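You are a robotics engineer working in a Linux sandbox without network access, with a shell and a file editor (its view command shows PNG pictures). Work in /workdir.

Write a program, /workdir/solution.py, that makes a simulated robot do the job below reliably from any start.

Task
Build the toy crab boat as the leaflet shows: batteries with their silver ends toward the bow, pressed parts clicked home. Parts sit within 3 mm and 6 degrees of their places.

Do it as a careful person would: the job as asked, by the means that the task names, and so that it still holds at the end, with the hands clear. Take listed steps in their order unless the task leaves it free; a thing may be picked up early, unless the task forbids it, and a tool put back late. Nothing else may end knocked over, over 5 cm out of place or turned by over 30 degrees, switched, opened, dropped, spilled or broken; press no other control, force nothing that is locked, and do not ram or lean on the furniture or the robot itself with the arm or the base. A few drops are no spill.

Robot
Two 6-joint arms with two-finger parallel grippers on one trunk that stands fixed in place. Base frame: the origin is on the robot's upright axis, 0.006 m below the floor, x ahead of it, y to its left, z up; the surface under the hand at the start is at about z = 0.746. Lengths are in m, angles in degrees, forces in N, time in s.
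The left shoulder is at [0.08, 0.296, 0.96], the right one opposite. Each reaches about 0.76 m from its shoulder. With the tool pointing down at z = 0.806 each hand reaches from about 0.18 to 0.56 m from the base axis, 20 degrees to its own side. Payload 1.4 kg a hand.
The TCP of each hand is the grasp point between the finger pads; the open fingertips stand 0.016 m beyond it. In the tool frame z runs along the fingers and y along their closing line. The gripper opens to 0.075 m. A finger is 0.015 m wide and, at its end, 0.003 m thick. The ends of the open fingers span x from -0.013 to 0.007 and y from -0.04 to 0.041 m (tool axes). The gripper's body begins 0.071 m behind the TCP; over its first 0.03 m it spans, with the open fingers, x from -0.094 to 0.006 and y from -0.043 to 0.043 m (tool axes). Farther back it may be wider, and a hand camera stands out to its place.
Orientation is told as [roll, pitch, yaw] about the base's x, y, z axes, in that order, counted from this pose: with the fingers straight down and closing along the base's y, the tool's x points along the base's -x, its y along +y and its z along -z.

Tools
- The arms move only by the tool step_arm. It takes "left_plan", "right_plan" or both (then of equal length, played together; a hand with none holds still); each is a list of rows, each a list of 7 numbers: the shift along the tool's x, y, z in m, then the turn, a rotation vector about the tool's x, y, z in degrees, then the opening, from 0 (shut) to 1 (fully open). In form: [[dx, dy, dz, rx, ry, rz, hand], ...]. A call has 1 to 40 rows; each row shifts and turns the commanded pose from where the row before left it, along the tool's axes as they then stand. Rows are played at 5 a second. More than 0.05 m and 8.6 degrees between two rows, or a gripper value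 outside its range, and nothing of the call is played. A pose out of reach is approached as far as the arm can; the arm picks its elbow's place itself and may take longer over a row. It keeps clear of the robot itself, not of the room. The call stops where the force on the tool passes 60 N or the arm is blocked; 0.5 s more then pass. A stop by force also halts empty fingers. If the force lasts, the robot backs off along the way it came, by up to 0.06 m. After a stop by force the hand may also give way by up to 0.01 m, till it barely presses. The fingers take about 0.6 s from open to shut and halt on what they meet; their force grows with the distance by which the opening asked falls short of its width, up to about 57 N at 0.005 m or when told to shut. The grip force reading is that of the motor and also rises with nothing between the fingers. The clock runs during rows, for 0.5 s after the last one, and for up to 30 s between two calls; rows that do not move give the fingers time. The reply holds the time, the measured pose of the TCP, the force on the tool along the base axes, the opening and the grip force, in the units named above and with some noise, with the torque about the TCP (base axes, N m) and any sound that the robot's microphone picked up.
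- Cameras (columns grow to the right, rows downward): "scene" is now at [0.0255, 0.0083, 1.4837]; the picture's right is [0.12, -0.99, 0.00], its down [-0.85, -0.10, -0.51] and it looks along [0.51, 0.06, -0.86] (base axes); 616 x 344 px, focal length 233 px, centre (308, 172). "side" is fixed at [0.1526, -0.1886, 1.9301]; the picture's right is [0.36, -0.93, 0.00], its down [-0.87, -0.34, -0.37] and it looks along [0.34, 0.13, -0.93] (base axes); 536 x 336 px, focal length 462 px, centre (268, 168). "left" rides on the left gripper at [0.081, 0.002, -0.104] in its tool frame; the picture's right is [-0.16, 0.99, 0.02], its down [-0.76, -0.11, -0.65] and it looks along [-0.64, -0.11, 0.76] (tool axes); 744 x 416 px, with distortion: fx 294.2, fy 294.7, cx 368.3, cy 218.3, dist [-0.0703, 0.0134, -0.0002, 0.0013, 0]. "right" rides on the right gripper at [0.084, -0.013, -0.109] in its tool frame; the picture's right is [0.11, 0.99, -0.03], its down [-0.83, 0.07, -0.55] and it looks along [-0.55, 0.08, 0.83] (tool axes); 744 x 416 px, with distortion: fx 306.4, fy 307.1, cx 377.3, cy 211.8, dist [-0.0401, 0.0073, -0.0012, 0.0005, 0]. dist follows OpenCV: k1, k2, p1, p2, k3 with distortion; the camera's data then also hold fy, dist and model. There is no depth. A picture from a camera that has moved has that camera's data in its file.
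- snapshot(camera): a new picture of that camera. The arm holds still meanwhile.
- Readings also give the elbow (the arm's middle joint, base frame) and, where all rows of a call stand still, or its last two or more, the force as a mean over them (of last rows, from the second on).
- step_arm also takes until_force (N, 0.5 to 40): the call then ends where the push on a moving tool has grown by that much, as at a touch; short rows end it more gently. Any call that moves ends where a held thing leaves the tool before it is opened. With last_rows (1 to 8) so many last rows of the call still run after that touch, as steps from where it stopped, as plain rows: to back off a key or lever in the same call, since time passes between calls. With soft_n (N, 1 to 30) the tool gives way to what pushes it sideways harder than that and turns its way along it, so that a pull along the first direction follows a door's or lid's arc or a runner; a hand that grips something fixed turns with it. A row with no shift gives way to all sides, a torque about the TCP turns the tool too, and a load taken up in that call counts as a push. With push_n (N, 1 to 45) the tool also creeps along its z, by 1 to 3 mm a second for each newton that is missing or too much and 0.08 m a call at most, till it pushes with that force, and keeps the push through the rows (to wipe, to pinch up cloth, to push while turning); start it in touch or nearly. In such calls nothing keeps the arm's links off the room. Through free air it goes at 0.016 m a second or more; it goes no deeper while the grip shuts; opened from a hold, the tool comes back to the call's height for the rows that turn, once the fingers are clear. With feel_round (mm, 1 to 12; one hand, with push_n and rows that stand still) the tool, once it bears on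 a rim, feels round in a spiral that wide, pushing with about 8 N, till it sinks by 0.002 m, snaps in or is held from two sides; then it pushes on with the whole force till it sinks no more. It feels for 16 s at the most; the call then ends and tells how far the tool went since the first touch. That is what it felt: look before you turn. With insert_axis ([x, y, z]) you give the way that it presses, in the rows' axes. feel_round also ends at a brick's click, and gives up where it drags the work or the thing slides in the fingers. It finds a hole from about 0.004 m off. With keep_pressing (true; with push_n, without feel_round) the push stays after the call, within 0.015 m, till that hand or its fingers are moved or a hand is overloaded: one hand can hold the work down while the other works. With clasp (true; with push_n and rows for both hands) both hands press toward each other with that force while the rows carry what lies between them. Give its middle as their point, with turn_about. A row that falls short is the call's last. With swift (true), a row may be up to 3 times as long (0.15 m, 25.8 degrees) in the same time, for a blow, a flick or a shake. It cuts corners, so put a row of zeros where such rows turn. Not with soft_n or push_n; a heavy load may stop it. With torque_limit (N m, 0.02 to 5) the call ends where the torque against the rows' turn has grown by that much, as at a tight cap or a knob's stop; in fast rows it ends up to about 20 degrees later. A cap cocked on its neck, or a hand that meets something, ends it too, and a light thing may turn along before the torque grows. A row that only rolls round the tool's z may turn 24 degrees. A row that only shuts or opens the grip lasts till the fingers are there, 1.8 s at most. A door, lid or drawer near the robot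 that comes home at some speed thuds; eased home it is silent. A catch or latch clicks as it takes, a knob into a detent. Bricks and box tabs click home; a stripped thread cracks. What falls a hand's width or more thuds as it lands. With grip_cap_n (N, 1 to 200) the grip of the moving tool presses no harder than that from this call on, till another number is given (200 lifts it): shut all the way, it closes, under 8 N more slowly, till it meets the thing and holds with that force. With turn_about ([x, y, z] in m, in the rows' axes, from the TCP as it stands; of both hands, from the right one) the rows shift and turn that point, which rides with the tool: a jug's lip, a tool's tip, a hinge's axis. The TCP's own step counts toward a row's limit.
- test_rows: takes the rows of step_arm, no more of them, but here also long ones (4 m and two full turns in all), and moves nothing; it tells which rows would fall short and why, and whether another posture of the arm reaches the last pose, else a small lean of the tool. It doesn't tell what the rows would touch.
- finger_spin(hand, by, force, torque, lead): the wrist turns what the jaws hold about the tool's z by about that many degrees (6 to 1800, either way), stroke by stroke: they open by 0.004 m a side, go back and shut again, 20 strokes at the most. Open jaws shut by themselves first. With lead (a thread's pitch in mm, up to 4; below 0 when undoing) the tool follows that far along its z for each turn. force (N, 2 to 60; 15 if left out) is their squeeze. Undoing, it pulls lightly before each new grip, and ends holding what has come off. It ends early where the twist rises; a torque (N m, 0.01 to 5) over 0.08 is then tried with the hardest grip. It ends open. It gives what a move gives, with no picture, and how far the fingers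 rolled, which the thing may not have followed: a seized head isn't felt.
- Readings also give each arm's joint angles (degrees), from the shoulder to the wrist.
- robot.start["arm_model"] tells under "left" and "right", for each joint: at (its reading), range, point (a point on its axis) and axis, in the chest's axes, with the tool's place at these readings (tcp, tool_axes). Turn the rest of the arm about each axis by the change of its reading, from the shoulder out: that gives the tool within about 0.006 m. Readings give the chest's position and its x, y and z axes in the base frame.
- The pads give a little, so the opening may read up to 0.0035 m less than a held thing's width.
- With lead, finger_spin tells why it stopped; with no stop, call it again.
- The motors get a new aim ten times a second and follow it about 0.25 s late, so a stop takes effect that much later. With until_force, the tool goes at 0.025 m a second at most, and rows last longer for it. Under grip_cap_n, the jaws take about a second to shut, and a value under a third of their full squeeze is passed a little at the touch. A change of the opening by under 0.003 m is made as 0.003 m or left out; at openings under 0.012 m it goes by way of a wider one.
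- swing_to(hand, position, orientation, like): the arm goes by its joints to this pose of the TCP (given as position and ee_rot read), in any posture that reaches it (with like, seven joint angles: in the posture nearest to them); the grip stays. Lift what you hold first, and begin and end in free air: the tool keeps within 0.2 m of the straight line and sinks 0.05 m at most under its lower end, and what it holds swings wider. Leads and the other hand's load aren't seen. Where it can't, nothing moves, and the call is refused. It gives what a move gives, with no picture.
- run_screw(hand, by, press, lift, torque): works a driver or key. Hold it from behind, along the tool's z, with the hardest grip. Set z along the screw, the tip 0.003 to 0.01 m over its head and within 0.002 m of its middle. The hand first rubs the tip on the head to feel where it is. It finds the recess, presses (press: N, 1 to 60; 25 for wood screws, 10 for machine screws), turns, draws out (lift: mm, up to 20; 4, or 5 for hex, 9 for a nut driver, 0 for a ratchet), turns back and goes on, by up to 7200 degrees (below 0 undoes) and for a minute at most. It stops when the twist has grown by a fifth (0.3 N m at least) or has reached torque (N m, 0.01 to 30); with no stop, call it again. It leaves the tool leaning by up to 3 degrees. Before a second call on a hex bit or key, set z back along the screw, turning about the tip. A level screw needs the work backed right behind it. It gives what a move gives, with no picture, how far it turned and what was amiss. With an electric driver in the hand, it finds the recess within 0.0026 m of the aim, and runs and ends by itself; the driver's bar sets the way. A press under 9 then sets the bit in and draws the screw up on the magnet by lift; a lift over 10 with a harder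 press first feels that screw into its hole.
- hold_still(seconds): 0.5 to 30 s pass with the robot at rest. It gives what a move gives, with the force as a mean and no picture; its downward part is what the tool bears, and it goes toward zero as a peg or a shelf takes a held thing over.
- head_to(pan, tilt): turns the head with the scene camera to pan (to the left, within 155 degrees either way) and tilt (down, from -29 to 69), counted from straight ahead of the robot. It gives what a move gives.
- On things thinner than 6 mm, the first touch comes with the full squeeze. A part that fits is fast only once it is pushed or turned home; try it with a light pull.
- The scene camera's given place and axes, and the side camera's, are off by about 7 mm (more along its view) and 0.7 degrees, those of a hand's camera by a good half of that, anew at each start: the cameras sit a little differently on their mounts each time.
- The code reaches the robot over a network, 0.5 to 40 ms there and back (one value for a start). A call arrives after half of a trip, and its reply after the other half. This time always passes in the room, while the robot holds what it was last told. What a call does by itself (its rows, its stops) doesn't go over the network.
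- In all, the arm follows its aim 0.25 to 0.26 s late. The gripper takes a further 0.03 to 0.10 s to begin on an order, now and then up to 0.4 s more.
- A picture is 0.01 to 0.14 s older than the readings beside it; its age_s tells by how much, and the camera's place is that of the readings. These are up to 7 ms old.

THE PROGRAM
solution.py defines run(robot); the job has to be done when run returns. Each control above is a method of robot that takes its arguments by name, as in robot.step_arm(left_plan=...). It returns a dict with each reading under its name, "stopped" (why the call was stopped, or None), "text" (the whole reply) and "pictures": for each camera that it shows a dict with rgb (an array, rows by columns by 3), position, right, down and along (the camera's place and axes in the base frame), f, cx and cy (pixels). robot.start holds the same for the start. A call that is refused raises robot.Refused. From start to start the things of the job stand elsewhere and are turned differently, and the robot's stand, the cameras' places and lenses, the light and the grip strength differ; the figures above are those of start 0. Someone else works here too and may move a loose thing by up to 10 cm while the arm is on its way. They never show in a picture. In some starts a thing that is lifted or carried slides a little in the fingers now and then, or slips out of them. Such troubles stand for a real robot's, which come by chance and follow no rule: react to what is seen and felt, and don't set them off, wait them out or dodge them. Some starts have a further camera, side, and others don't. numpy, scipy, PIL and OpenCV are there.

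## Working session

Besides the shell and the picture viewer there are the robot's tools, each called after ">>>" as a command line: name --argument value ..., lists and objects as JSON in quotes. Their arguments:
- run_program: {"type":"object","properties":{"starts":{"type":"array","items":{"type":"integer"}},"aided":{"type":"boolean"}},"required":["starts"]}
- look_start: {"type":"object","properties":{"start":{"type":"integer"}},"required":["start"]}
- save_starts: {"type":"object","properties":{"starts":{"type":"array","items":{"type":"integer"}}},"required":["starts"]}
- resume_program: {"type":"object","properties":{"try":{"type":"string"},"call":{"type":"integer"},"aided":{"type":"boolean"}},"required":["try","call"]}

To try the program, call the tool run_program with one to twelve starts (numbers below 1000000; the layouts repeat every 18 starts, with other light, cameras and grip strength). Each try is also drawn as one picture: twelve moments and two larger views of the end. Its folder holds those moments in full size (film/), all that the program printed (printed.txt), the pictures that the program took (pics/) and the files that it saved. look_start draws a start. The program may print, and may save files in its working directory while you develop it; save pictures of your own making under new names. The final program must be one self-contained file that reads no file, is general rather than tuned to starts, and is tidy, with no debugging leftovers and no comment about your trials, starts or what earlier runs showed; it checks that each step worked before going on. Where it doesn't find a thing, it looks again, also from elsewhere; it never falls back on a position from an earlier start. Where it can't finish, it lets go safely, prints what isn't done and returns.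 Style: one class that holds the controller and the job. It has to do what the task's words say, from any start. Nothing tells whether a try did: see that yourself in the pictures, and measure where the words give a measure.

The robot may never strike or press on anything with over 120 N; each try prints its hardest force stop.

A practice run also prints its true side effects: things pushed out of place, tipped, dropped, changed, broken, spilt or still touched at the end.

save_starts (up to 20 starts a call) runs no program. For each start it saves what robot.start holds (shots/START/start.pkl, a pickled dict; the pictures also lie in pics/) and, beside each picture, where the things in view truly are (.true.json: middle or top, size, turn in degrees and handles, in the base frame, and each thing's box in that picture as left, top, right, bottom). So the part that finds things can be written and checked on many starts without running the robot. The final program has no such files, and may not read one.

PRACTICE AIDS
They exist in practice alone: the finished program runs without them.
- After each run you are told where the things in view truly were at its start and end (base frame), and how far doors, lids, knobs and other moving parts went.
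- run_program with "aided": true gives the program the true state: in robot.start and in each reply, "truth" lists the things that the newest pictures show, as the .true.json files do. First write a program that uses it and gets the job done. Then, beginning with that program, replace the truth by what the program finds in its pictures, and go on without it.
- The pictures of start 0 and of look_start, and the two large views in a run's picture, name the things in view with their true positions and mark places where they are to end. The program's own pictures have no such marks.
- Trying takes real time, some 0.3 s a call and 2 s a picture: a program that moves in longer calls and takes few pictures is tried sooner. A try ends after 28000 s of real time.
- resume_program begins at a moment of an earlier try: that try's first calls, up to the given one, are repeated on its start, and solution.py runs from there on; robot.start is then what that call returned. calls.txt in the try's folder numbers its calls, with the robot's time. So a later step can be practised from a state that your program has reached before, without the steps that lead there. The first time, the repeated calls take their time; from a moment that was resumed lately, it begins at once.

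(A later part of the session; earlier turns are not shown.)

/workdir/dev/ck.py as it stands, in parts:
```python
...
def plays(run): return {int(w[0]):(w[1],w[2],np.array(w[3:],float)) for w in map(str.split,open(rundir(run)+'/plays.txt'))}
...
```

>>> resume_program --try "034_start18" --call 1812 --aided true

```text
start 18: the program crashed; ended at 3470 s after 360 calls; force stops 0; side effects: none; picture: runs/038_start18/film.png
truly, at the start (base frame, m): ballast bar middle [0.644, 0.384, 0.754], turned 24.0 degrees; toy creel middle [0.693, 0.491, 0.76], turned 111.0 degrees; toy creel middle [0.281, 0.197, 0.76], turned 159.0 degrees; fish hatch middle [0.452, 0.214, 0.756], turned -97.0 degrees; winch drum middle [0.446, 0.352, 0.757], turned -23.0 degrees; wheelhouse middle [0.705, -0.082, 0.768], turned -152.0 degrees; smoke stack middle [0.356, -0.349, 0.764], turned 6.0 degrees; boat mast middle [0.435, 0.486, 0.815], turned 26.0 degrees; life ring middle [0.535, -0.385, 0.751], turned -4.0 degrees; boat rudder middle [0.35, 0.44, 0.768], turned 59.0 degrees; battery middle [0.35, 0.228, 0.753], turned -126.0 degrees; battery middle [0.32, 0.346, 0.753], turned -154.0 degrees; boat motor middle [0.425, 0.105, 0.755], turned -41.0 degrees; boat deck middle [0.348, -0.051, 0.759], turned 101.0 degrees; cabin roof middle [0.722, -0.497, 0.758], turned 48.0 degrees; red side light middle [0.519, -0.256, 0.753], turned -20.0 degrees
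truly, at the end (base frame, m): ballast bar middle [0.57, -0.075, 0.781], turned -79.0 degrees; toy creel middle [0.539, 0.081, 0.836], turned 101.0 degrees; toy creel middle [0.531, 0.122, 0.836], turned 101.0 degrees; fish hatch middle [0.547, 0.038, 0.834], turned -79.0 degrees; winch drum middle [0.556, -0.003, 0.839], turned -78.0 degrees; wheelhouse middle [0.568, -0.064, 0.845], turned -79.0 degrees; smoke stack middle [0.564, -0.047, 0.89], turned -21.0 degrees; boat mast middle [0.577, -0.112, 0.892], turned -72.0 degrees; life ring middle [0.579, -0.143, 0.839], turned 79.0 degrees; boat rudder middle [0.517, 0.191, 0.791], turned -79.0 degrees; battery middle [0.545, 0.051, 0.784], turned -79.0 degrees; battery middle [0.557, -0.01, 0.785], turned -78.0 degrees; boat motor middle [0.533, 0.114, 0.783], turned -78.0 degrees; boat deck middle [0.559, -0.016, 0.831], turned -79.0 degrees; cabin roof middle [0.568, -0.064, 0.872], turned -79.0 degrees; green side light middle [0.553, -0.088, 0.881], turned 37.0 degrees
Traceback (most recent call last):
  File "solution.py", line 2761, in run
    left=b.assemble(STEPS[done:done+int(DEV.steps)]);P('LEFT',len(left))
  File "solution.py", line 2648, in assemble
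    return self.review()
           ~~~~~~~~~~~^^
  File "solution.py", line 2626, in review
    self.check_seat(part, step)
    ~~~~~~~~~~~~~~~^^^^^^^^^^^^
  File "solution.py", line 2700, in g
    if after: after(s,r,c,*a,**k)
              ~~~~~^^^^^^^^^^^^^^
TypeError: <lambda>() missing 1 required positional argument: 'v'
```

>>> resume_program --try "034_start34" --call 2121 --aided true

```text
start 34: the program ran to its end; ended at 4507 s after 699 calls; force stops 1, the hardest at 60 N; side effects: boat mast is still touched; picture: runs/039_start34/film.png
truly, at the start (base frame, m): ballast bar middle [0.625, 0.119, 0.74], turned 162.0 degrees; toy creel middle [0.427, -0.417, 0.745], turned 104.0 degrees; toy creel middle [0.313, 0.117, 0.745], turned 131.0 degrees; fish hatch middle [0.393, -0.572, 0.742], turned 136.0 degrees; winch drum middle [0.631, 0.394, 0.743], turned 79.0 degrees; wheelhouse middle [0.676, -0.559, 0.753], turned -117.0 degrees; smoke stack middle [0.361, 0.075, 0.749], turned -173.0 degrees; boat mast middle [0.438, 0.295, 0.8], turned 51.0 degrees; life ring middle [0.616, -0.281, 0.737], turned 140.0 degrees; boat rudder middle [0.234, 0.257, 0.753], turned 112.0 degrees; battery middle [0.368, 0.375, 0.739], turned -167.0 degrees; battery middle [0.378, 0.31, 0.739], turned -74.0 degrees; boat motor middle [0.355, 0.175, 0.741], turned 112.0 degrees; boat deck middle [0.353, -0.143, 0.744], turned -90.0 degrees; cabin roof middle [0.683, 0.312, 0.743], turned -124.0 degrees; red side light middle [0.518, -0.577, 0.738], turned 110.0 degrees
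truly, at the end (base frame, m): ballast bar middle [0.541, -0.255, 0.775], turned 103.0 degrees; toy creel middle [0.545, 0.052, 0.755], turned -171.0 degrees; toy creel middle [0.472, 0.035, 0.756], turned 129.0 degrees; fish hatch middle [0.5, -0.056, 0.813], turned -77.0 degrees; winch drum middle [0.503, -0.093, 0.816], turned 104.0 degrees; wheelhouse middle [0.425, -0.236, 0.76], turned 131.0 degrees; smoke stack middle [0.361, 0.075, 0.749], turned -173.0 degrees; boat mast middle [0.097, -0.007, 0.147], turned 1.0 degrees; life ring middle [0.526, -0.235, 0.834], turned 156.0 degrees; boat rudder middle [0.515, 0.11, 0.737], turned 4.0 degrees; battery middle [0.528, -0.2, 0.779], turned -76.0 degrees; battery middle [0.513, -0.132, 0.776], turned -78.0 degrees; boat motor middle [0.498, -0.071, 0.763], turned -76.0 degrees; boat deck middle [0.528, -0.195, 0.82], turned -77.0 degrees; cabin roof middle [0.49, -0.168, 0.837], turned -47.0 degrees; red side light middle [0.518, -0.577, 0.738], turned 110.0 degrees
```

```bash
cd /workdir; dev/sm 038 039 | cut -c1-1100
```

```text
## 038_start18
1812 roof: !left hand out of reach, approached as  1815:NO WAY left [43.2 -10 65.6 88.8 7.7 -0.4] [40 -10 90 70 0 0. s14 locT <1825R c18 w12> <1852R c13 w12> 1878:boat [-1 3.4 -0.1] 1914:NOFIT s14 locT <1934R c12 w12> in PF[18] m[0.4 -0.4 1.8 0.6 -0.1 0.1] 2004:tamp !snap PT[33] 2022:boat [-3.4 -1.4 0] m[0 0 0 0 0 0.] 
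2022 red light: <2022R c25 w13> 2047:boat [3.7 0.6 0.2] in !snap PT[18] m[0 0 0 0 0 0.] 
2075 green light: <2075L c25 w13> 2100:slid True 22 [0.7 1.7] in !snap PT[12] m[0 0 0 0 0 0.] 
2119 stack: <2119R c10 w22> in m[0.3 0.3 0.7 0.2 0.3 -0.2] 
 end 2172 3470 3975
## 039_start34
2121 roof: !right hand out of reach, approached as 2124:NO WAY right [-53.9 11.5 43.9 86.7 6.5 5.2] [-40 -10 90 70 - s14 s50 s14 s140 s14 locT <2159L c19 w12> 2177:LOST nopick s14 locT <2186L c12 w12> 2208:slid True 9 [9.9 1.4] <2214R c11 w12> 2232:boat [0 0 0.] 2244:boat [0 0 0.] 2256:boat [0 0 0.] 2268:boat [0 0 0.] x x x x x 2335:boat [0 0 0.] 2335:slid True 4 [5.8 15.2] 2335:NOFIT s14 locT <2354R c11 w12> 2369:boat [0 0 0.] 2381:boat [0 0 0.] 2393:boat [0 0 0.] 2405:boat [0 0 0.] x x x x !right hand out of reach, approached as 2464:boat [0 0 0.] 2464:slid True 12 [3.2 10.1] 2464:NOFIT s14 locT <2482R c12 w12> 2499:boat [0 0 0.] 2511:boat [0 0 0.] 2511:slid True 15 [4 16.] 2523:boat [0 0 0.] 2535:boat [0 0 0.] x x x in PF[18] 2601:boat [0 0 0.] m[0.3 -0.2 -0.1 0.3 -0.1 2.5] unsure 2607:boat [0 0 0.] s14 s50 s140 s120 s120 s120 s120 s120 s120 s120 s120 s120 s120 s120 s120 s120 s120 s120 s120 s120 s120 s120 s120 locF FAILED
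 2818:LEFT 4 end 2818 4500 6047
```

View /workdir/runs/039_start34/film.png

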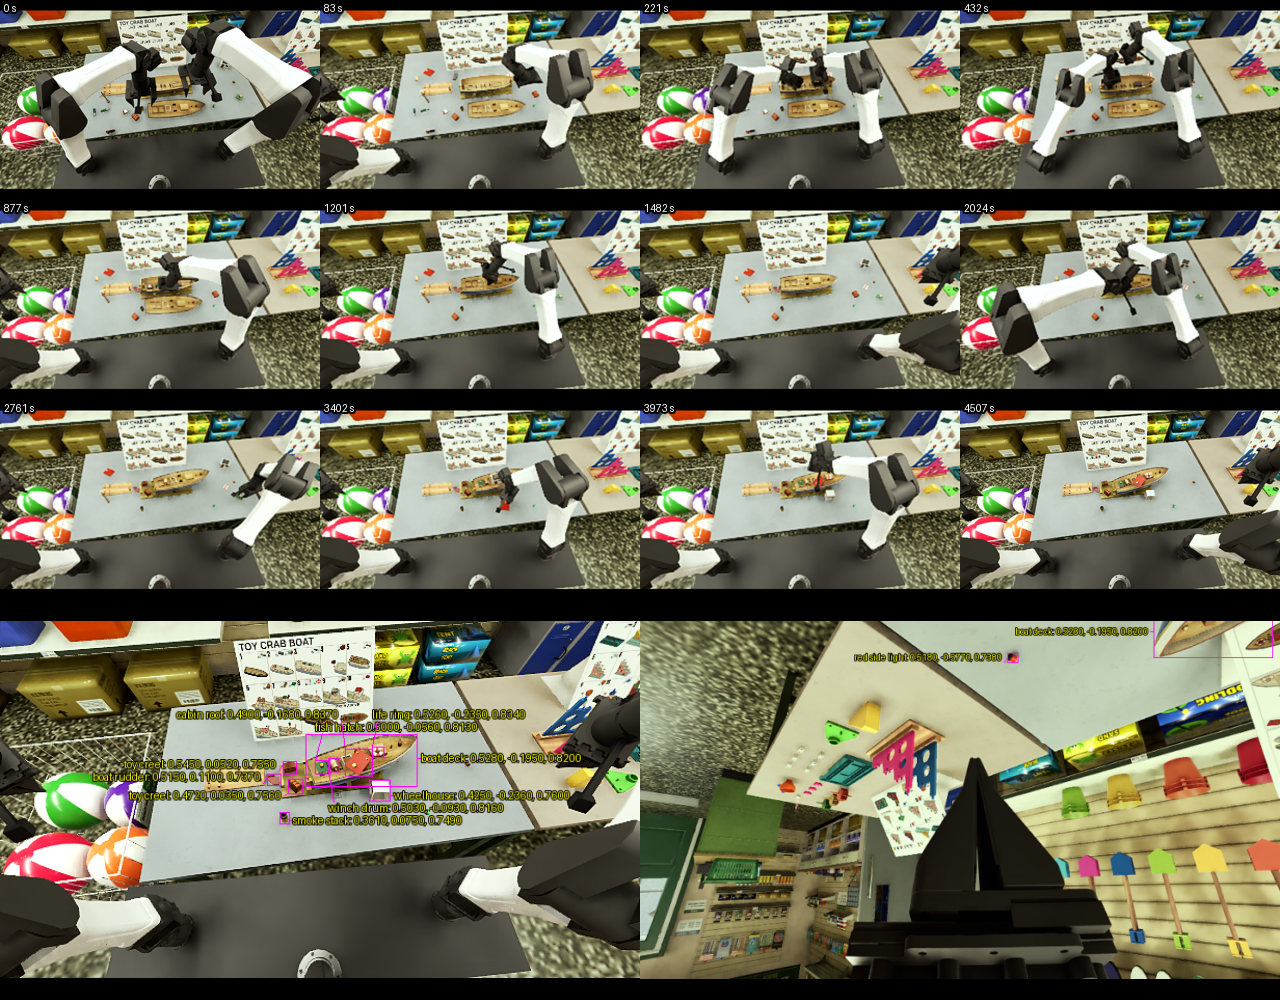

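```bash
cd /workdir; dev/l1 039_start34 2121 2235 | head -50; ls runs/039_start34/pics | head -50 | tr '\n' ' '; grep -n -i "stop" runs/039_start34/calls.txt | head -5 | cut -c1-200; sed -n 2116,2130p runs/039_start34/calls.txt | cut -c1-120; grep -c REFUSED runs/034_start34/log.txt;  grep -c REFUSED runs/034_start18/log.txt
```

```text
2121 ===== roof
2122 ! right hand out of reach, approached as far as the arm can: row 7 (row 7: joint 4 at its end (1 is at the shoulder); short b
2124 NO WAY right [-53.9 11.5 43.9 86.7 6.5 5.2] [-40 -10 90 70 -0 -0]
2134 search 14 2 None
2138 search 50 3 0.34
2144 search 14 2 None
2153 search 140 7 0.45
2159 search 14 2 0.48
2159 locate True [662.9 330 -1.2] up[-0 -0 1] hd-122
2159 pick roof [662.9 330 -1.2] up[-0 -0 1] hd-122 left c19 w12 op28 tilt 50>49 to[506.6 -144.5 111.6]
2162 refit [41] [261] mv [3.1 -1 1.1] 0.4 c
2169 settle 5 7.0
2170 refit [16] [370] mv [-0.9 5.2 2.3] 1.2 c
2176 settle 5 3.3
2177 LOST
2180 picked False op 35.2 0.0
2186 search 14 2 0.41
2186 locate True [665.9 326.4 -0.8] up[0 0 1] hd-122
2186 pick roof [665.9 326.4 -0.8] up[0 0 1] hd-122 left c12 w12 op28 tilt 35>35 to[359.5 -192.7 0]
2189 refit [40] [303] mv [-0.9 -0.3 0] 1.0 c
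2196 settle 5 4.9
2202 settle 5 5.4
2204 picked True op 10.8 33.0
2208 refit [20] [330] mv [2.2 -4.4 2.5] 4.0 c
2208 slid True 9 [9.9 1.4]
2214 pick roof [359.5 -192.7 0] up[-0 0 1] hd171 right c11 w12 op28 tilt 15>14 to[506.6 -144.5 111.6]
2219 refit [60] [271] mv [-0 0.8 0.1] 0.3 c
2224 picked True op 11.0 36.6
2232 boat [0 0 0]
2204_left.json 2204_left.png 2207_left.json 2207_left.png 2212_left.json 2212_left.png 2215_left.json 2215_left.png 2218_left.json 2218_left.png 2221_left.json 2221_left.png 2224_left.json 2224_left.png 2227_left.json 2227_left.png 2230_left.json 2230_left.png 2233_left.json 2233_left.png 2236_left.json 2236_left.png 2244_left.json 2244_left.png 2257_left.json 2257_left.png 2260_left.json 2260_left.png 2263_left.json 2263_left.png 2282_left.json 2282_left.png 2293_right.json 2293_right.png 2306_right.json 2306_right.png 2307_left.json 2307_left.png 2318_right.json 2318_right.png 2319_left.json 2319_left.png 2330_right.json 2330_right.png 2331_left.json 2331_left.png 2342_right.json 2342_right.png 2343_left.json 2343_left.png 2116 3180.8 s swing_to
2117 3180.9 s snapshot
2118 3187.1 s step_arm
2119 3187.9 s swing_to
2120 3187.9 s snapshot
2121 3193.4 s step_arm
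2122 3195.9 s step_arm
2123 3196.7 s swing_to
2124 3197.4 s swing_to
2125 3203.4 s step_arm
2126 3204.2 s swing_to
2127 3206.2 s step_arm
2128 3206.9 s swing_to
2129 3211.7 s step_arm
2130 3212.5 s swing_to
41
6
```

```bash
cd /workdir; dev/pl 039_start34 2122 2170 | cut -c1-210 | head -30; python3 - <<'EOF'
import cv2,numpy as np,glob
fs=['2204_left','2207_left','2212_left','2215_left','2221_left','2224_left','2227_left','2282_left','2306_right']
ims=[cv2.resize(cv2.imread(f'/workdir/runs/039_start34/pics/{f}.png'),(420,235)) for f in fs]
cv2.imwrite('/workdir/dev/v.png',np.vstack([np.hstack(ims[i:i+3]) for i in (0,3,6)]))
EOF
```

```text
2124 glid r ask -84.1 -4.4 -76.8 86.6 26.2 22.3 |mv -83.98 -4.37 -77.10 87.75 26.25 22.50 |left -.1 -.1 .3 -1.2 -.0 -.2
2125 glid l ask 63.6 -73.5 3.5 53.0 -23.8 111.0 |mv 62.84 -72.81 29.67 52.09 -22.93 11.52 |left .7 -.7 .8 .9 -.9 .4
2127 glid r ask 14.5 -22.3 46.9 -17.6 -7.3 -5.8 |mv 14.00 -21.26 45.80 -16.74 -6.67 -5.09 |left .5 -1.1 1.2 -.9 -.6 -.7
2129 glid l ask -42.9 78.5 -38.8 -42.0 -8.4 -26.8 |mv -42.40 77.22 -37.95 -4.74 -8.01 -26.30 |left -.5 1.3 -.8 -1.3 -.4 -.5
2132 glid l ask 5.1 -4.5 17.4 -18.8 32.5 127.9 |mv 4.70 -5.85 16.86 -18.04 31.82 127.42 |left .4 1.3 .5 -.8 .7 .5
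2136 glid l ask 8.3 2.1 14.8 -24.1 -74.2 -203.2 |mv 7.91 .59 14.58 -24.08 -73.63 -203.07 |left .4 1.5 .2 -.0 -.6 -.1
2139 glid l ask 3.2 1.8 5.8 -23.8 29.3 174.4 |mv 2.82 .79 4.82 -23.61 28.89 173.75 |left .4 1.0 1.0 -.2 .4 .6
2142 glid l ask -12.0 6.2 -3.3 47.9 16.8 -133.3 |mv -11.58 4.64 -29.92 47.51 16.31 -132.61 |left -.4 1.5 -.4 .4 .5 -.7
2145 glid l ask 7.7 -13.4 2.6 15.4 -1.7 49.5 |mv 7.78 -14.70 2.27 14.87 -1.23 48.97 |left -.0 1.3 .3 .6 -.5 .6
2148 glid l ask -2.7 7.6 -2.5 14.3 23.8 -91.8 |mv -2.19 5.89 -18.92 13.38 22.96 -91.17 |left -.5 1.7 -1.5 .9 .9 -.6
2151 glid l ask 1.4 3.8 .3 -9.3 3.6 -7.2 |mv 1.03 2.40 .03 -8.39 2.93 -6.57 |left .3 1.4 .3 -.9 .7 -.7
2154 glid l ask 8.3 -5.2 35.1 -64.2 -23.7 37.9 |mv 7.94 -3.45 34.40 -62.99 -23.07 37.44 |left .4 -1.7 .7 -1.2 -.6 .5
2157 glid l ask 6.2 6.2 -26.4 39.9 17.4 151.0 |mv 5.75 5.00 -25.62 39.18 16.87 15.53 |left .5 1.2 -.7 .7 .5 .4
2160 glid l ask 13.7 4.6 -13.8 25.8 -58.6 -131.9 |mv 13.34 3.18 -12.43 25.14 -57.82 -131.62 |left .4 1.4 -1.4 .7 -.8 -.2
2163 glid l ask -3.6 8.8 -1.2 -2.4 1.8 4.5 |mv -3.17 7.39 -9.41 -1.40 1.26 4.14 |left -.4 1.4 -.8 -1.0 .6 .3
2164 glid l ask -1.5 4.6 -4.9 -.9 1.1 1.6 |mv -1.17 2.68 -3.61 -.64 .41 1.22 |left -.4 1.9 -1.3 -.2 .7 .4
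2165 sett l ask -.2 2.2 -.2 1.8 .4 .3 |mv .03 _ _ .33 -.04 -.02 |left -.3 2.2 -.2 1.5 .5 .4
2166 sett l ask -.2 2.3 -.2 .6 .7 1.1 |mv _ _ .03 -.08 _ .71 |left -.2 2.3 -.2 .7 .6 .4
2167 sett l ask .4 2.5 -.2 .6 -1.1 -1.1 |mv .30 .26 -.10 -.02 -1.35 -.79 |left .2 2.3 -.1 .6 .3 -.3
2168 sett l ask -1.0 .8 -.2 2.1 2.6 -.8 |mv -.38 -.12 -.31 .49 .83 -.39 |left -.6 .9 .2 1.6 1.8 -.4
2169 sett l ask .4 2.7 -.2 .6 .4 .9 |mv .30 .82 -1.23 -.05 -.16 .26 |left .1 1.8 1.1 .6 .6 .6
```

View /workdir/dev/v.png

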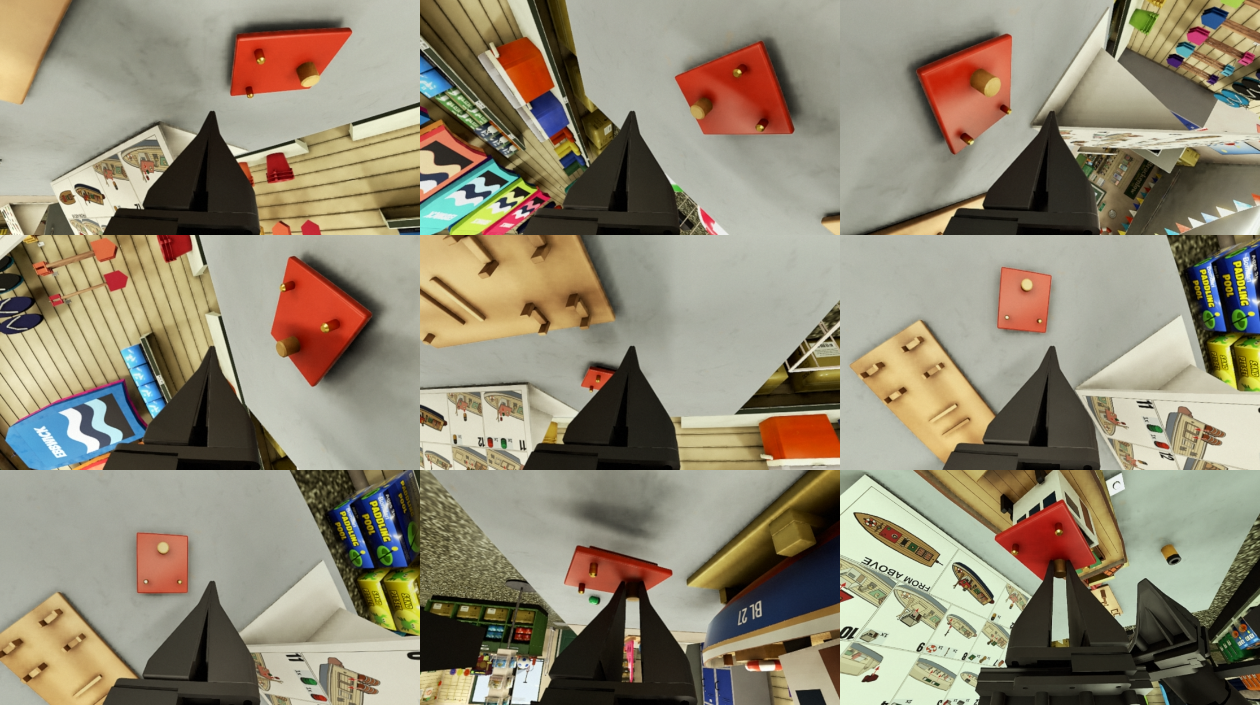

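```bash
cd /workdir; ls runs/039_start34/pics/*.png | sed -n 20,44p | xargs -n1 basename | tr '\n' ' '; python3 - <<'EOF'
import cv2,numpy as np,glob
fs=['2307_left','2318_right','2319_left','2342_right','2343_left']
ims=[cv2.resize(cv2.imread(f'/workdir/runs/039_start34/pics/{f}.png'),(630,352)) for f in fs]
ims.append(cv2.resize(cv2.imread('/workdir/runs/039_start34/fit2232.jpg'),(630,352)))
cv2.imwrite('/workdir/dev/v.png',np.vstack([np.hstack(ims[i:i+2]) for i in (0,2,4)]))
EOF
dev/l1 039_start34 2232 2340 | head -30
```

```text
2318_right.png 2319_left.png 2330_right.png 2331_left.png 2342_right.png 2343_left.png 2409_right.png 2410_left.png 2417_right.png 2427_right.png 2430_right.png 2433_right.png 2444_right.png 2445_left.png 2456_right.png 2457_left.png 2468_right.png 2469_left.png 2480_right.png 2481_left.png 2539_right.png 2540_left.png 2546_right.png 2556_right.png 2559_right.png 2232 boat [0 0 0]
2242 settle 10 3.1
2244 boat [0 0 0]
2254 settle 10 7.4
2256 boat [0 0 0]
2266 settle 10 7.9
2268 boat [0 0 0]
2278 settle 10 11.7
2280 inserted False [-0.1 7.1 20.1 -8.7 -3.8 -0.1] entry 6.7
2291 settle 10 7.5
2293 inserted False [0 4.8 20.3 -9.9 -2.6 0.3] entry 6.7
2304 settle 10 9.8
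2306 inserted False [-3 6.7 17.1 -10.2 -2 0.1] entry 6.7
2317 settle 10 11.4
2319 inserted False [-2.4 9.1 13.7 -9.7 -2.2 -0] entry 6.7
2330 settle 10 7.1
2332 inserted False [-2.4 2.7 12.2 -11.1 -2 -0.6] entry 6.7
2335 boat [0 0 0]
2335 slid True 4 [5.8 15.2]
2335 NOFIT
```

View /workdir/dev/v.png

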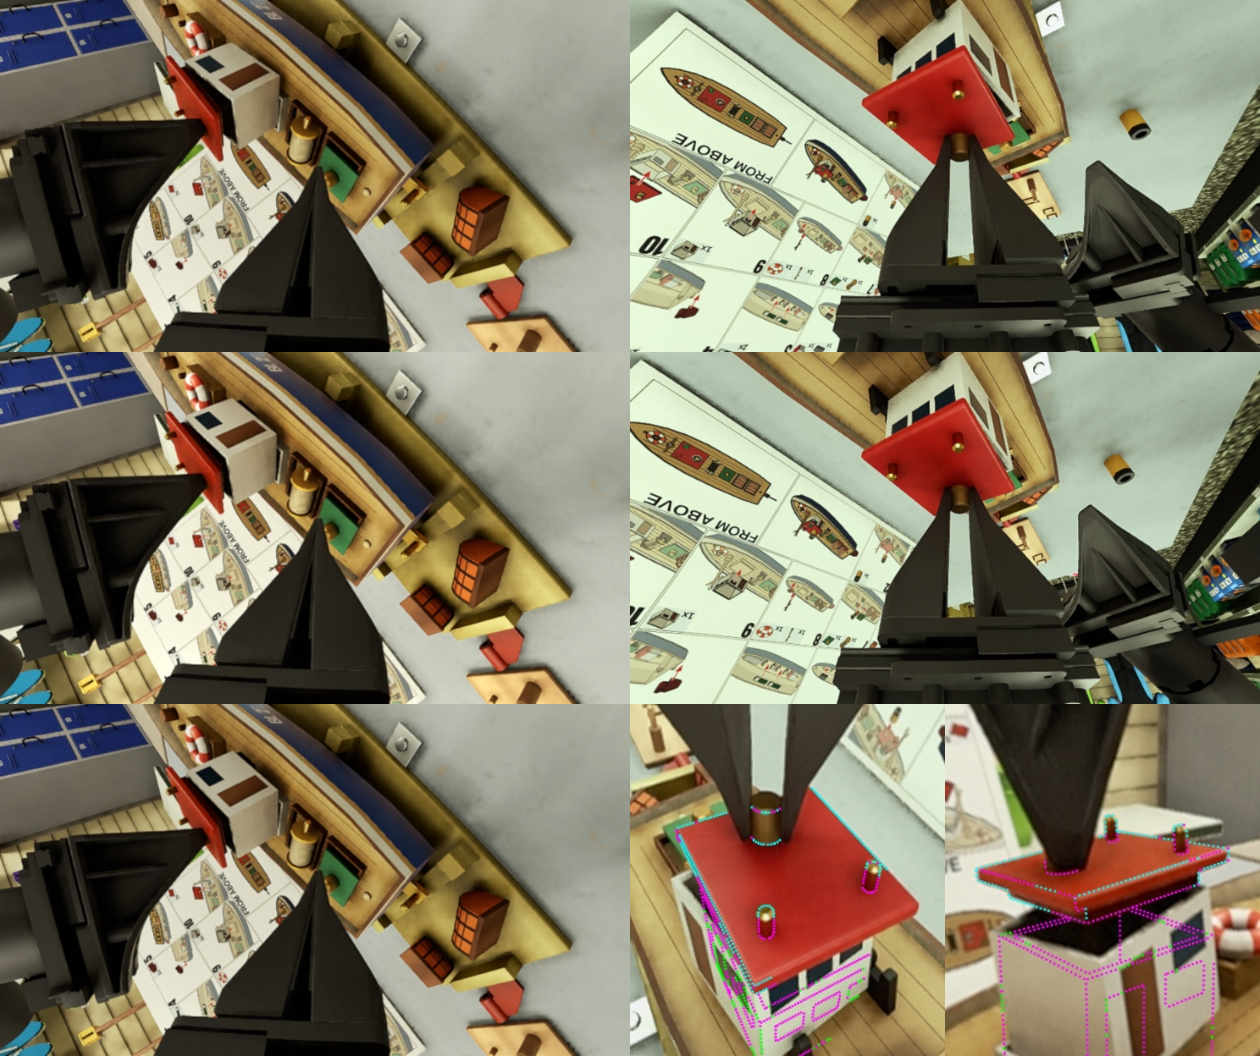

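```bash
cd /workdir; python3 - <<'EOF'
import cv2,numpy as np,glob
ims=[cv2.resize(cv2.imread(f'/workdir/runs/039_start34/fit{f}.jpg'),(450,450)) for f in (2162,2189,2219)]
cv2.imwrite('/workdir/dev/v.png',np.hstack(ims))
EOF
cat src/40_edges.py
```

```text
# ---------------------------------------------------------------- fitting shapes to pictures

# The room's light, and that light as the boat's wood throws it back.
LIGHTS = np.array([(1, 1, 1), (.8, .74, .68), (.6, .52, .42), (.45, .33, .2)])


def tint(rgb, white):
    """Brightness, redness and yellowness of colours, where white is the table's colour."""
    red, green, blue = np.moveaxis(rgb / np.float32(white), -1, 0)
    total = red + green + blue + 0.3
    return np.stack([np.log(total / 3.3), (red - green) / total, ((red + green) / 2 - blue) / total], -1)


def paint_distance(tints, paints):
    """Squared distance of tints from paints, in units of each paint's spread."""
    hue = unit(PAINT_TABLE[:, 1:3] + 1e-6).astype(np.float32)[paints]
    off, spread = tints - PAINT_TABLE[paints, :3], PAINT_TABLE[paints, 3:]
    return ((off[..., 0] / spread[..., 0]) ** 2 + (dot(off[..., 1:], hue) / spread[..., 1]) ** 2
            + ((off[..., 1] * hue[..., 1] - off[..., 2] * hue[..., 0]) / spread[..., 2]) ** 2)


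def cast(eye, ways, bodies):
    """What rays from one point meet first: its distance, normal, paint and the body's index (-1 for none)."""
    nearness, normal = np.full(len(ways), 1e-6), np.zeros((len(ways), 3))
    paint, owner = np.zeros(len(ways), int), np.full(len(ways), -1)
    for number, body in enumerate(bodies):
        mesh, rot = body.mesh, body.pose[:3, :3]
        origin = (eye - body.pose[:3, 3]) @ rot
        toward = mesh.middle - origin
        reach = toward @ toward - mesh.radius ** 2
        rays = np.flatnonzero(ways @ (rot @ toward) > np.sqrt(reach)) if reach > 0 else np.arange(len(ways))
        if not len(rays):
            continue
        corners = mesh.corners - origin
        height = dot(mesh.normals, corners[mesh.faces[:, 0]])
        front = np.flatnonzero(height < -1e-6)
        if not len(front):
            continue
        triangles, local = corners[mesh.faces[front].T], (ways[rays] @ rot).astype(np.float32)
        near = local @ (mesh.normals[front] / height[front, None]).T.astype(np.float32)
        for side in unit(np.cross(triangles, triangles[[1, 2, 0]])).astype(np.float32):
            near *= local @ side.T <= 1e-6
        face = near.argmax(1)
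        near = near[np.arange(len(rays)), face]
        closer = near > nearness[rays]
        rays, face = rays[closer], front[face[closer]]
        nearness[rays], normal[rays], paint[rays], owner[rays] = near[closer], mesh.normals[face] @ rot.T, mesh.paints[face], number
    return 1 / nearness, normal, paint, owner


def visible_edges(view, body, scene, most, focus):
    """Points along the edges of a body that should show in a picture, with the paints on their two sides."""
    mesh, to_camera, eye = body.mesh, inverse(view.pose) @ body.pose, view.pose[:3, 3]
    corners = carry(to_camera, mesh.corners)
    facing = (dot(mesh.normals @ to_camera[:3, :3].T, corners[mesh.faces[:, 0]]) < 0)[mesh.beside].sum(1)
    chosen = (facing == 1) | (mesh.marked & (facing == 2))
    edges = mesh.edges[chosen]
    a, b = corners[edges.T]
    run = np.cumsum(np.r_[0, length(unit(a) - unit(b)) * view.focal[0]])
    steps = np.arange(0.7, run[-1], max(2.0, run[-1] / most / 4))
    edge = np.searchsorted(run, steps) - 1
    share = (steps - run[edge]) / np.diff(run)[edge]
    points, along = a[edge] + share[:, None] * (b - a)[edge], unit(b - a)[edge]
    kept = np.flatnonzero((points[:, 2] > 25) & in_picture(view, to_pixels(view, points), 4))
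    if focus is not None:
        kept = kept[length(carry(view.pose, points[kept]) - focus) < 75]
    kept = kept[np.linspace(0, len(kept), min(most, len(kept)), endpoint=False).astype(int)]
    points, along = points[kept], along[kept]
    sight, aside = unit(points), unit(np.cross(points, along)) / view.focal[0]
    ways = unit(sight + np.array([0, -1.3, 1.3])[:, None, None] * aside).reshape(-1, 3) @ view.pose[:3, :3].T
    reach, normal, paint, _ = (np.reshape(x, (3, len(points)) + x.shape[1:]) for x in cast(eye, ways, scene + view.robot))
    shows = (paint[1] != paint[2]) | (dot(normal[1], normal[2]) < 0.85)
    own = mesh.paints[mesh.beside[chosen][edge[kept]]]
    shows &= (facing[chosen][edge[kept]] == 1) | (np.sort(own, 1) == np.sort(paint[1:].T, 1)).all(1)
    shows &= (reach[0] > length(points) - 0.5) & (paint != PAINT["robot"]).all(0)
    contrast = length((PAINT_TABLE[paint[1, shows], :3] - PAINT_TABLE[paint[2, shows], :3]) * (1.5, 8, 8)).clip(0.4, 1)
    return Record(points=carry(inverse(to_camera), points[shows]), along=along[shows] @ to_camera[:3, :3], contrast=contrast,
                  paints=paint[1:, shows].T, ends=edges[edge[kept[shows]]], share=share[kept[shows]])


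def edge_candidates(view, place, edges, reach, lights):
    """Searches the picture across each edge point: the search lines, and where and how well edges fit on them."""
    to_camera = inverse(view.pose) @ place
    pixels = to_pixels(view, carry(to_camera, edges.points))
    along = unit(to_pixels(view, carry(to_camera, edges.points + 0.05 * edges.along)) - pixels)
    across = along[:, ::-1] * (-1, 1)
    steps = np.arange(-2 * int(reach) - 5, 2 * int(reach) + 6) / 2
    line = pixels[:, None] + steps[:, None] * across[:, None]
    colour = sum(sample(view.rgb, line + offset * along[:, None]).astype(np.float32) for offset in (-1, 0, 1)) / 3
    slope = length(colour[:, 4:] + colour[:, 3:-1] - colour[:, 1:-3] - colour[:, :-4]) / 3
    before, peak, after = slope[:, :-2], slope[:, 1:-1], slope[:, 2:]
    tints = tint(colour, view.white * lights[:, None, None])
    worth = (peak > before) * (peak >= after) * peak ** 2 / (peak ** 2 + (2.5 + length(colour[:, 3:-3]) / 45) ** 2)
    sides = tints[:, :, :-6], tints[:, :, 6:]
    for paints, own, other in zip(edges.paints.T[..., None], sides, sides[::-1]):
        unblurred = np.vstack([own, *[own[:1] + np.float32([0, bleed, bleed]) * (own[:1] - other[:1]) for bleed in (0.2, 0.45)]])
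        worth = worth * (0.1 + 0.9 / (1 + (paint_distance(unblurred, paints).min(0) / 12) ** 2))
    offset = steps[3:-3] + np.clip((after - before) / np.maximum(2 * (2 * peak - before - after), 1e-3), -1, 1) / 2
    best = np.argsort(-worth, 1)[:, :4]
    return across, dot(pixels, across)[:, None] + np.take_along_axis(offset, best, 1), np.take_along_axis(worth, best, 1)


def edge_errors(line, blur):
    """For each edge point: how far off the picture's edge is, its weight, its fit, and its gradient in space."""
    view = line.view
    local = carry(inverse(view.pose) @ line.body.pose, line.edges.points * line.stretch)
    probes = dot(to_pixels(view, local + np.vstack([np.zeros(3), 0.01 * np.eye(3)])[:, None]), line.across)
    off = line.spots - probes[0][:, None]
    like = line.worth * np.exp(-0.5 * (off / blur) ** 2)
    total = like.sum(1)
    return (like * off).sum(1) / (total + 1e-9), total / (total + 0.25), like.max(1), local, 100 * (probes[1:] - probes[0]).T


def fit_edges(views, scene, bodies, movers, reaches=(6, 3), stretch=1e-6, focus=None, lights=LIGHTS[:1]):
    """Moves things and cameras till the edges of the bodies meet the pictures'; gives how well each body fits.

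    A mover is a list of things and views that move as one, and the covariance of the first one's pose, about
    its middle and along its own axes. The first body may also grow by stretch. Of the others, only the edges
    near the focus count."""
    size, grown = 1 + 6 * len(movers), 1.0
    prior, moved = np.linalg.inv(block_diag(stretch ** 2, *[spread for _, spread in movers])), np.zeros(size)
    for reach in reaches:
        lines = []
        for view, body in itertools.product(views, bodies):
            first = body is bodies[0]
            edges = visible_edges(view, body, scene, 900 if body.mesh.radius > 40 else 300, None if first else focus)
            if len(edges.points) > 3:
                edges.points = edges.points * (grown if first else 1)
                across, spots, worth = edge_candidates(view, body.pose, edges, reach, lights)
                lines.append(Record(view=view, body=body, edges=edges, across=across, spots=spots, worth=worth, stretch=1.0))
        for blur in np.geomspace(max(reach / 2, 1), max(reach / 5, 0.7), 5):
            normal, pull = prior.copy(), -prior @ moved
            pivots = [group[0].pose @ shift(*group[0].mesh.middle) if hasattr(group[0], "mesh") else group[0].pose
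                      for group, _ in movers]
            for line in lines:
                line.error, line.weight, line.fit, local, gradient = edge_errors(line, blur)
                rows = np.zeros((len(local), size))
                if line.body is bodies[0]:
                    rows[:, 0] = dot(gradient, local - carry(inverse(line.view.pose), line.body.pose[:3, 3]))
                for number, (group, _) in enumerate(movers):
                    sign = among(line.body, group) - among(line.view, group)
                    if sign:
                        into = inverse(pivots[number]) @ line.view.pose
                        push = sign * gradient @ into[:3, :3].T
                        rows[:, 1 + 6 * number:7 + 6 * number] = np.hstack([push, np.cross(carry(into, local), push)])
                weight = line.weight / blur ** 2 / (1 + line.weight.sum() / 150)
                normal, pull = normal + rows.T @ (rows * weight[:, None]), pull + rows.T @ (weight * line.error)
            change = np.linalg.solve(normal, pull)
            moved, grown = moved + change, grown * (1 + change[0])
            for line in lines:
                line.stretch *= 1 + change[0] * (line.body is bodies[0])
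            for (group, _), pivot, step in zip(movers, pivots, nudge(change[1:].reshape(-1, 6))):
                for one in group:
                    one.pose = nudge(six_of(pivot @ step @ inverse(pivot) @ one.pose))
    fits, counts = np.zeros((2, len(bodies)))
    for line in lines:
        own = np.array([line.body is body for body in bodies])
        fits, counts = fits + own * (line.fit @ line.edges.contrast), counts + own * line.edges.contrast.sum()
    return Record(scores=fits / (counts + 8), counts=counts, grown=grown, lines=lines)


def place_all(things, places):
    for thing, place in zip(things, places):
        thing.pose = place


def camera_movers(views):
    return [([view], view.slack) for view in views]


def upright_spread(place, level, height, lean, swing):
    """A pose's covariance along its own axes, from spreads that are given about the room's vertical."""
    into = np.kron(np.eye(2), place[:3, :3].T)
    return into @ np.diag([level, level, height, *np.radians([lean, lean, swing])]) ** 2 @ into.T


def swivel_spread(mesh, point, axis, degrees):
    """The covariance of a thing's pose that comes of its turning about one of its own lines."""
    twist = np.radians(degrees) * np.r_[np.cross(axis, mesh.middle - point), axis]
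    return np.outer(twist, twist)
```

View /workdir/dev/v.png

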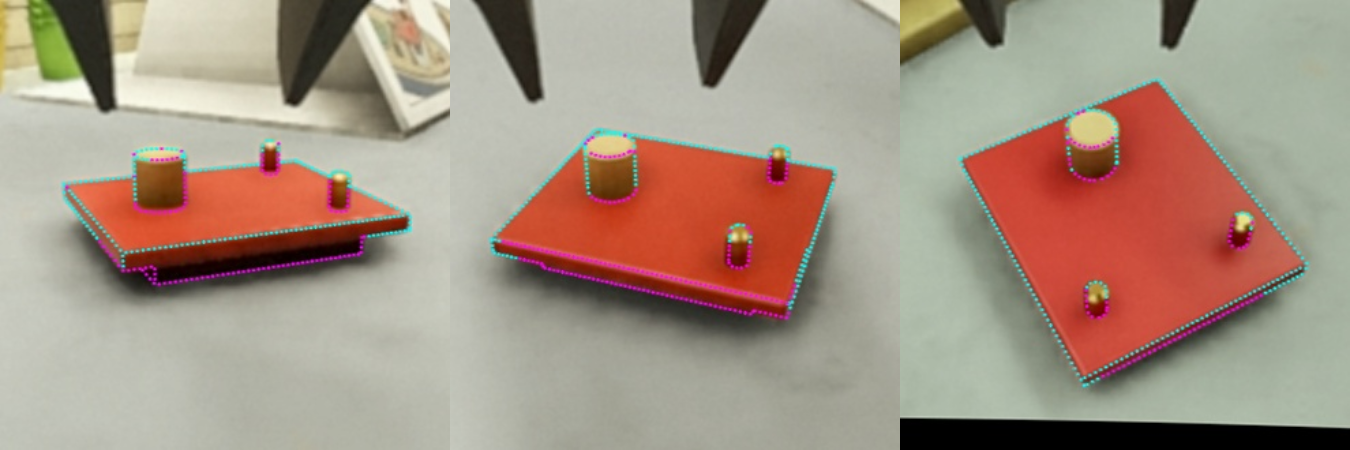

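```bash
cd /workdir; python3 - <<'EOF'
import numpy as np
np.set_printoptions(precision=1,suppress=True,linewidth=200)
for l in open('runs/039_start34/plays.txt'):
    w=l.split()
    if 2186<int(w[0])<2204:
        x=np.array(w[3:],float);print(w[0],w[1][:4],'q',x[12:18],'left',x[18:24]-x[12:18],'F',x[24:27])
EOF
python3 - <<'EOF'
import cv2,numpy as np,glob
fs=['2236_left','2244_left','2260_left','2263_left']
ims=[cv2.resize(cv2.imread(f'/workdir/runs/039_start34/pics/{f}.png'),(630,352)) for f in fs]
cv2.imwrite('/workdir/dev/v.png',np.vstack([np.hstack(ims[i:i+2]) for i in (0,2)]))
EOF
```

```text
2187 glid q [ 2.5 56.8 65.5 18.8 -3.2 -6.5] left [-0.3  0.6 -0.3  0.4  0.4 -0.6] F [-3.8  0.2  0.8]
2190 glid q [ 2.1 65.  55.6 20.5 -2.2 -5.7] left [-0.5  1.6 -1.1  0.6  0.5  0.8] F [-7.4  1.   0.8]
2191 glid q [ 2.  69.1 49.8 21.7 -2.2 -5.3] left [-0.5  1.8 -0.9  0.6  0.3  0.5] F [-8.1 -0.3  0.8]
2192 sett q [ 2.1 69.2 49.8 21.6 -2.3 -5.4] left [-0.3  2.3 -0.2  0.7 -0.6 -0.5] F [-3.2  0.1  2.1]
2193 sett q [ 2.1 69.3 49.6 21.6 -2.3 -5.4] left [-0.2  2.5 -0.1  0.6 -0.8 -0.6] F [-6.4  0.1  4.4]
2194 sett q [ 2.1 69.3 49.7 21.6 -2.4 -5.5] left [-0.3  2.7 -0.1  0.7 -0.8 -0.5] F [-1.7 -0.1  4.2]
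2195 sett q [ 2.1 69.2 49.8 21.3 -2.5 -5.6] left [-0.2  0.9  1.7 -1.4 -0.9 -0.3] F [1.8 0.5 2.3]
2196 sett q [ 2.1 69.4 49.9 20.7 -2.6 -5.3] left [-0.2  2.6 -0.2 -0.  -0.9  0.5] F [-5.9  0.3  4.3]
2197 glid q [ 2.  69.3 49.9 20.8 -2.2 -5.4] left [-0.5  1.6  1.2  1.5  0.6  0.2] F [-3.6  0.4  3.9]
2198 sett q [ 2.  69.3 50.  20.8 -2.4 -5.3] left [-0.2  0.8  1.7  0.7 -1.   0.2] F [2.9 1.5 2.7]
2199 sett q [ 2.1 69.3 50.  20.7 -2.5 -5.3] left [-0.3  0.8  1.9  0.7 -0.9  0.2] F [3.3 0.9 4.5]
2200 sett q [ 2.1 69.3 50.1 20.6 -2.5 -5.3] left [-0.2  0.8  1.9  0.8 -1.1  0.2] F [3.8 0.2 4.5]
2201 sett q [ 2.1 69.  50.7 20.  -2.5 -5.3] left [-0.2  1.   1.4  1.2 -1.1  0.2] F [2.  1.  6.2]
2202 sett q [ 2.1 69.1 50.7 20.1 -2.6 -5.5] left [-0.2  0.8  2.1  0.6 -1.  -0.4] F [0.8 0.6 5.4]
2203 set_ q [ 2.1 69.  50.8 19.8 -2.9 -5.6] left [-0.2  0.8  1.9  0.9 -0.7 -0.3] F [3.2 0.6 2.9]
```

View /workdir/dev/v.png

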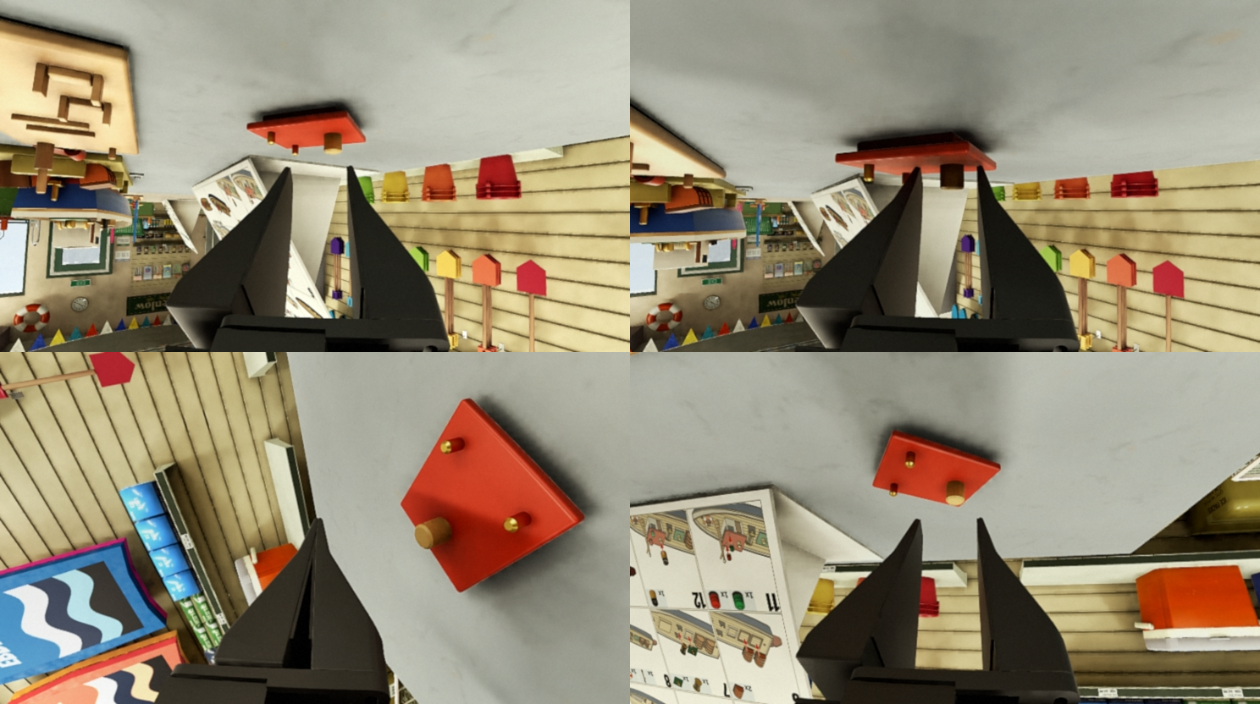

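```bash
cd /workdir; head -2 runs/038_start18/log.txt | cut -c1-80; grep "=====" runs/038_start18/log.txt; head -1 runs/039_start34/log.txt; cat dev/tm; dev/tm 038_start18 2>&1 | tail; dev/l1 038_start18 1852 1935 | head -40
```

```text
1812 2842 2899 ===== roof
1813 2842 2900     ! left hand out of reach, approached as far as the arm can: r
1812 2842 2899 ===== roof
2022 3190 3472 ===== roof True
2022 3190 3472 ===== red light
2075 3287 3665 ===== red light True
2075 3287 3665 ===== green light
2119 3379 3859 ===== green light True
2119 3379 3859 ===== stack
2164 3449 3955 ===== stack True
2121 3193 3889 ===== roof
#!/usr/bin/env python3
# tm RUN: real seconds by the kind of the log line that ends them
import sys,glob,re,collections
for d in glob.glob('/workdir/runs/'+sys.argv[1]+'*'):
    C=collections.Counter();N=collections.Counter();last=0
    for l in open(d+'/log.txt'):
        w=l.split()
        if re.match(r' *\d+ +\d+ +\d+ ',l): k=w[3]+('2' if w[3]=='refit' and not w[4].endswith(']') else '');C[k]+=int(w[2])-last;N[k]+=1;last=int(w[2])
    print(d[14:],*['%s %d/%d'%(k,v,N[k]) for k,v in C.most_common(9)])
038_start18 ===== 2899/8 settle 261/15 refit2 207/73 refit 139/12 ! 99/4 inserted 96/4 boat 87/3 pressed 58/4 search 47/2
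1852 pick roof [545.2 -456.3 0] up[0 -0 1] hd-4 right c13 w12 op28 tilt 30>29 to[551.5 -63.7 113.2]
1856 refit [46] [232] mv [0.2 1.9 -0.4] 0.5 c
1863 settle 5 2.4
1868 settle 5 2.7
1870 picked True op 11.1 34.1
1878 boat [-1 3.4 -0.1]
1888 settle 10 4.9
1890 refit [37 23] [317 362] mv [4.1 0.3 -0.4] 3.7 c [0.7 0.4 -0.9] [1.2 0.6 -0.4] [-2.4 -0.3 0.5]
1900 settle 10 10.2
1902 refit [37 23] [328 364] mv [4.6 0.6 -0.1] 3.9 c [1.3 0.6 -0.4] [1.6 0.6 -0.1] [-2.6 -0.1 0.5]
1912 settle 10 4.9
1914 refit [47 59] [322 236] mv [2.6 -0.1 0.1] 4.6 c [-0.1 -0.2 -0.6] [-0.2 0 0.2] [-0.1 -0.3 -0]
1914 NOFIT
1920 refit [48] [218] mv [2.3 1.4 1.5] 4.9 c
1934 search 14 2 0.49
1934 locate True [387.4 32.6 -0] up[-0 0 1] hd-49
1934 pick roof [387.4 32.6 -0] up[-0 0 1] hd-49 right c12 w12 op28 tilt 30>30 to[554.8 -61.3 113.3]
```

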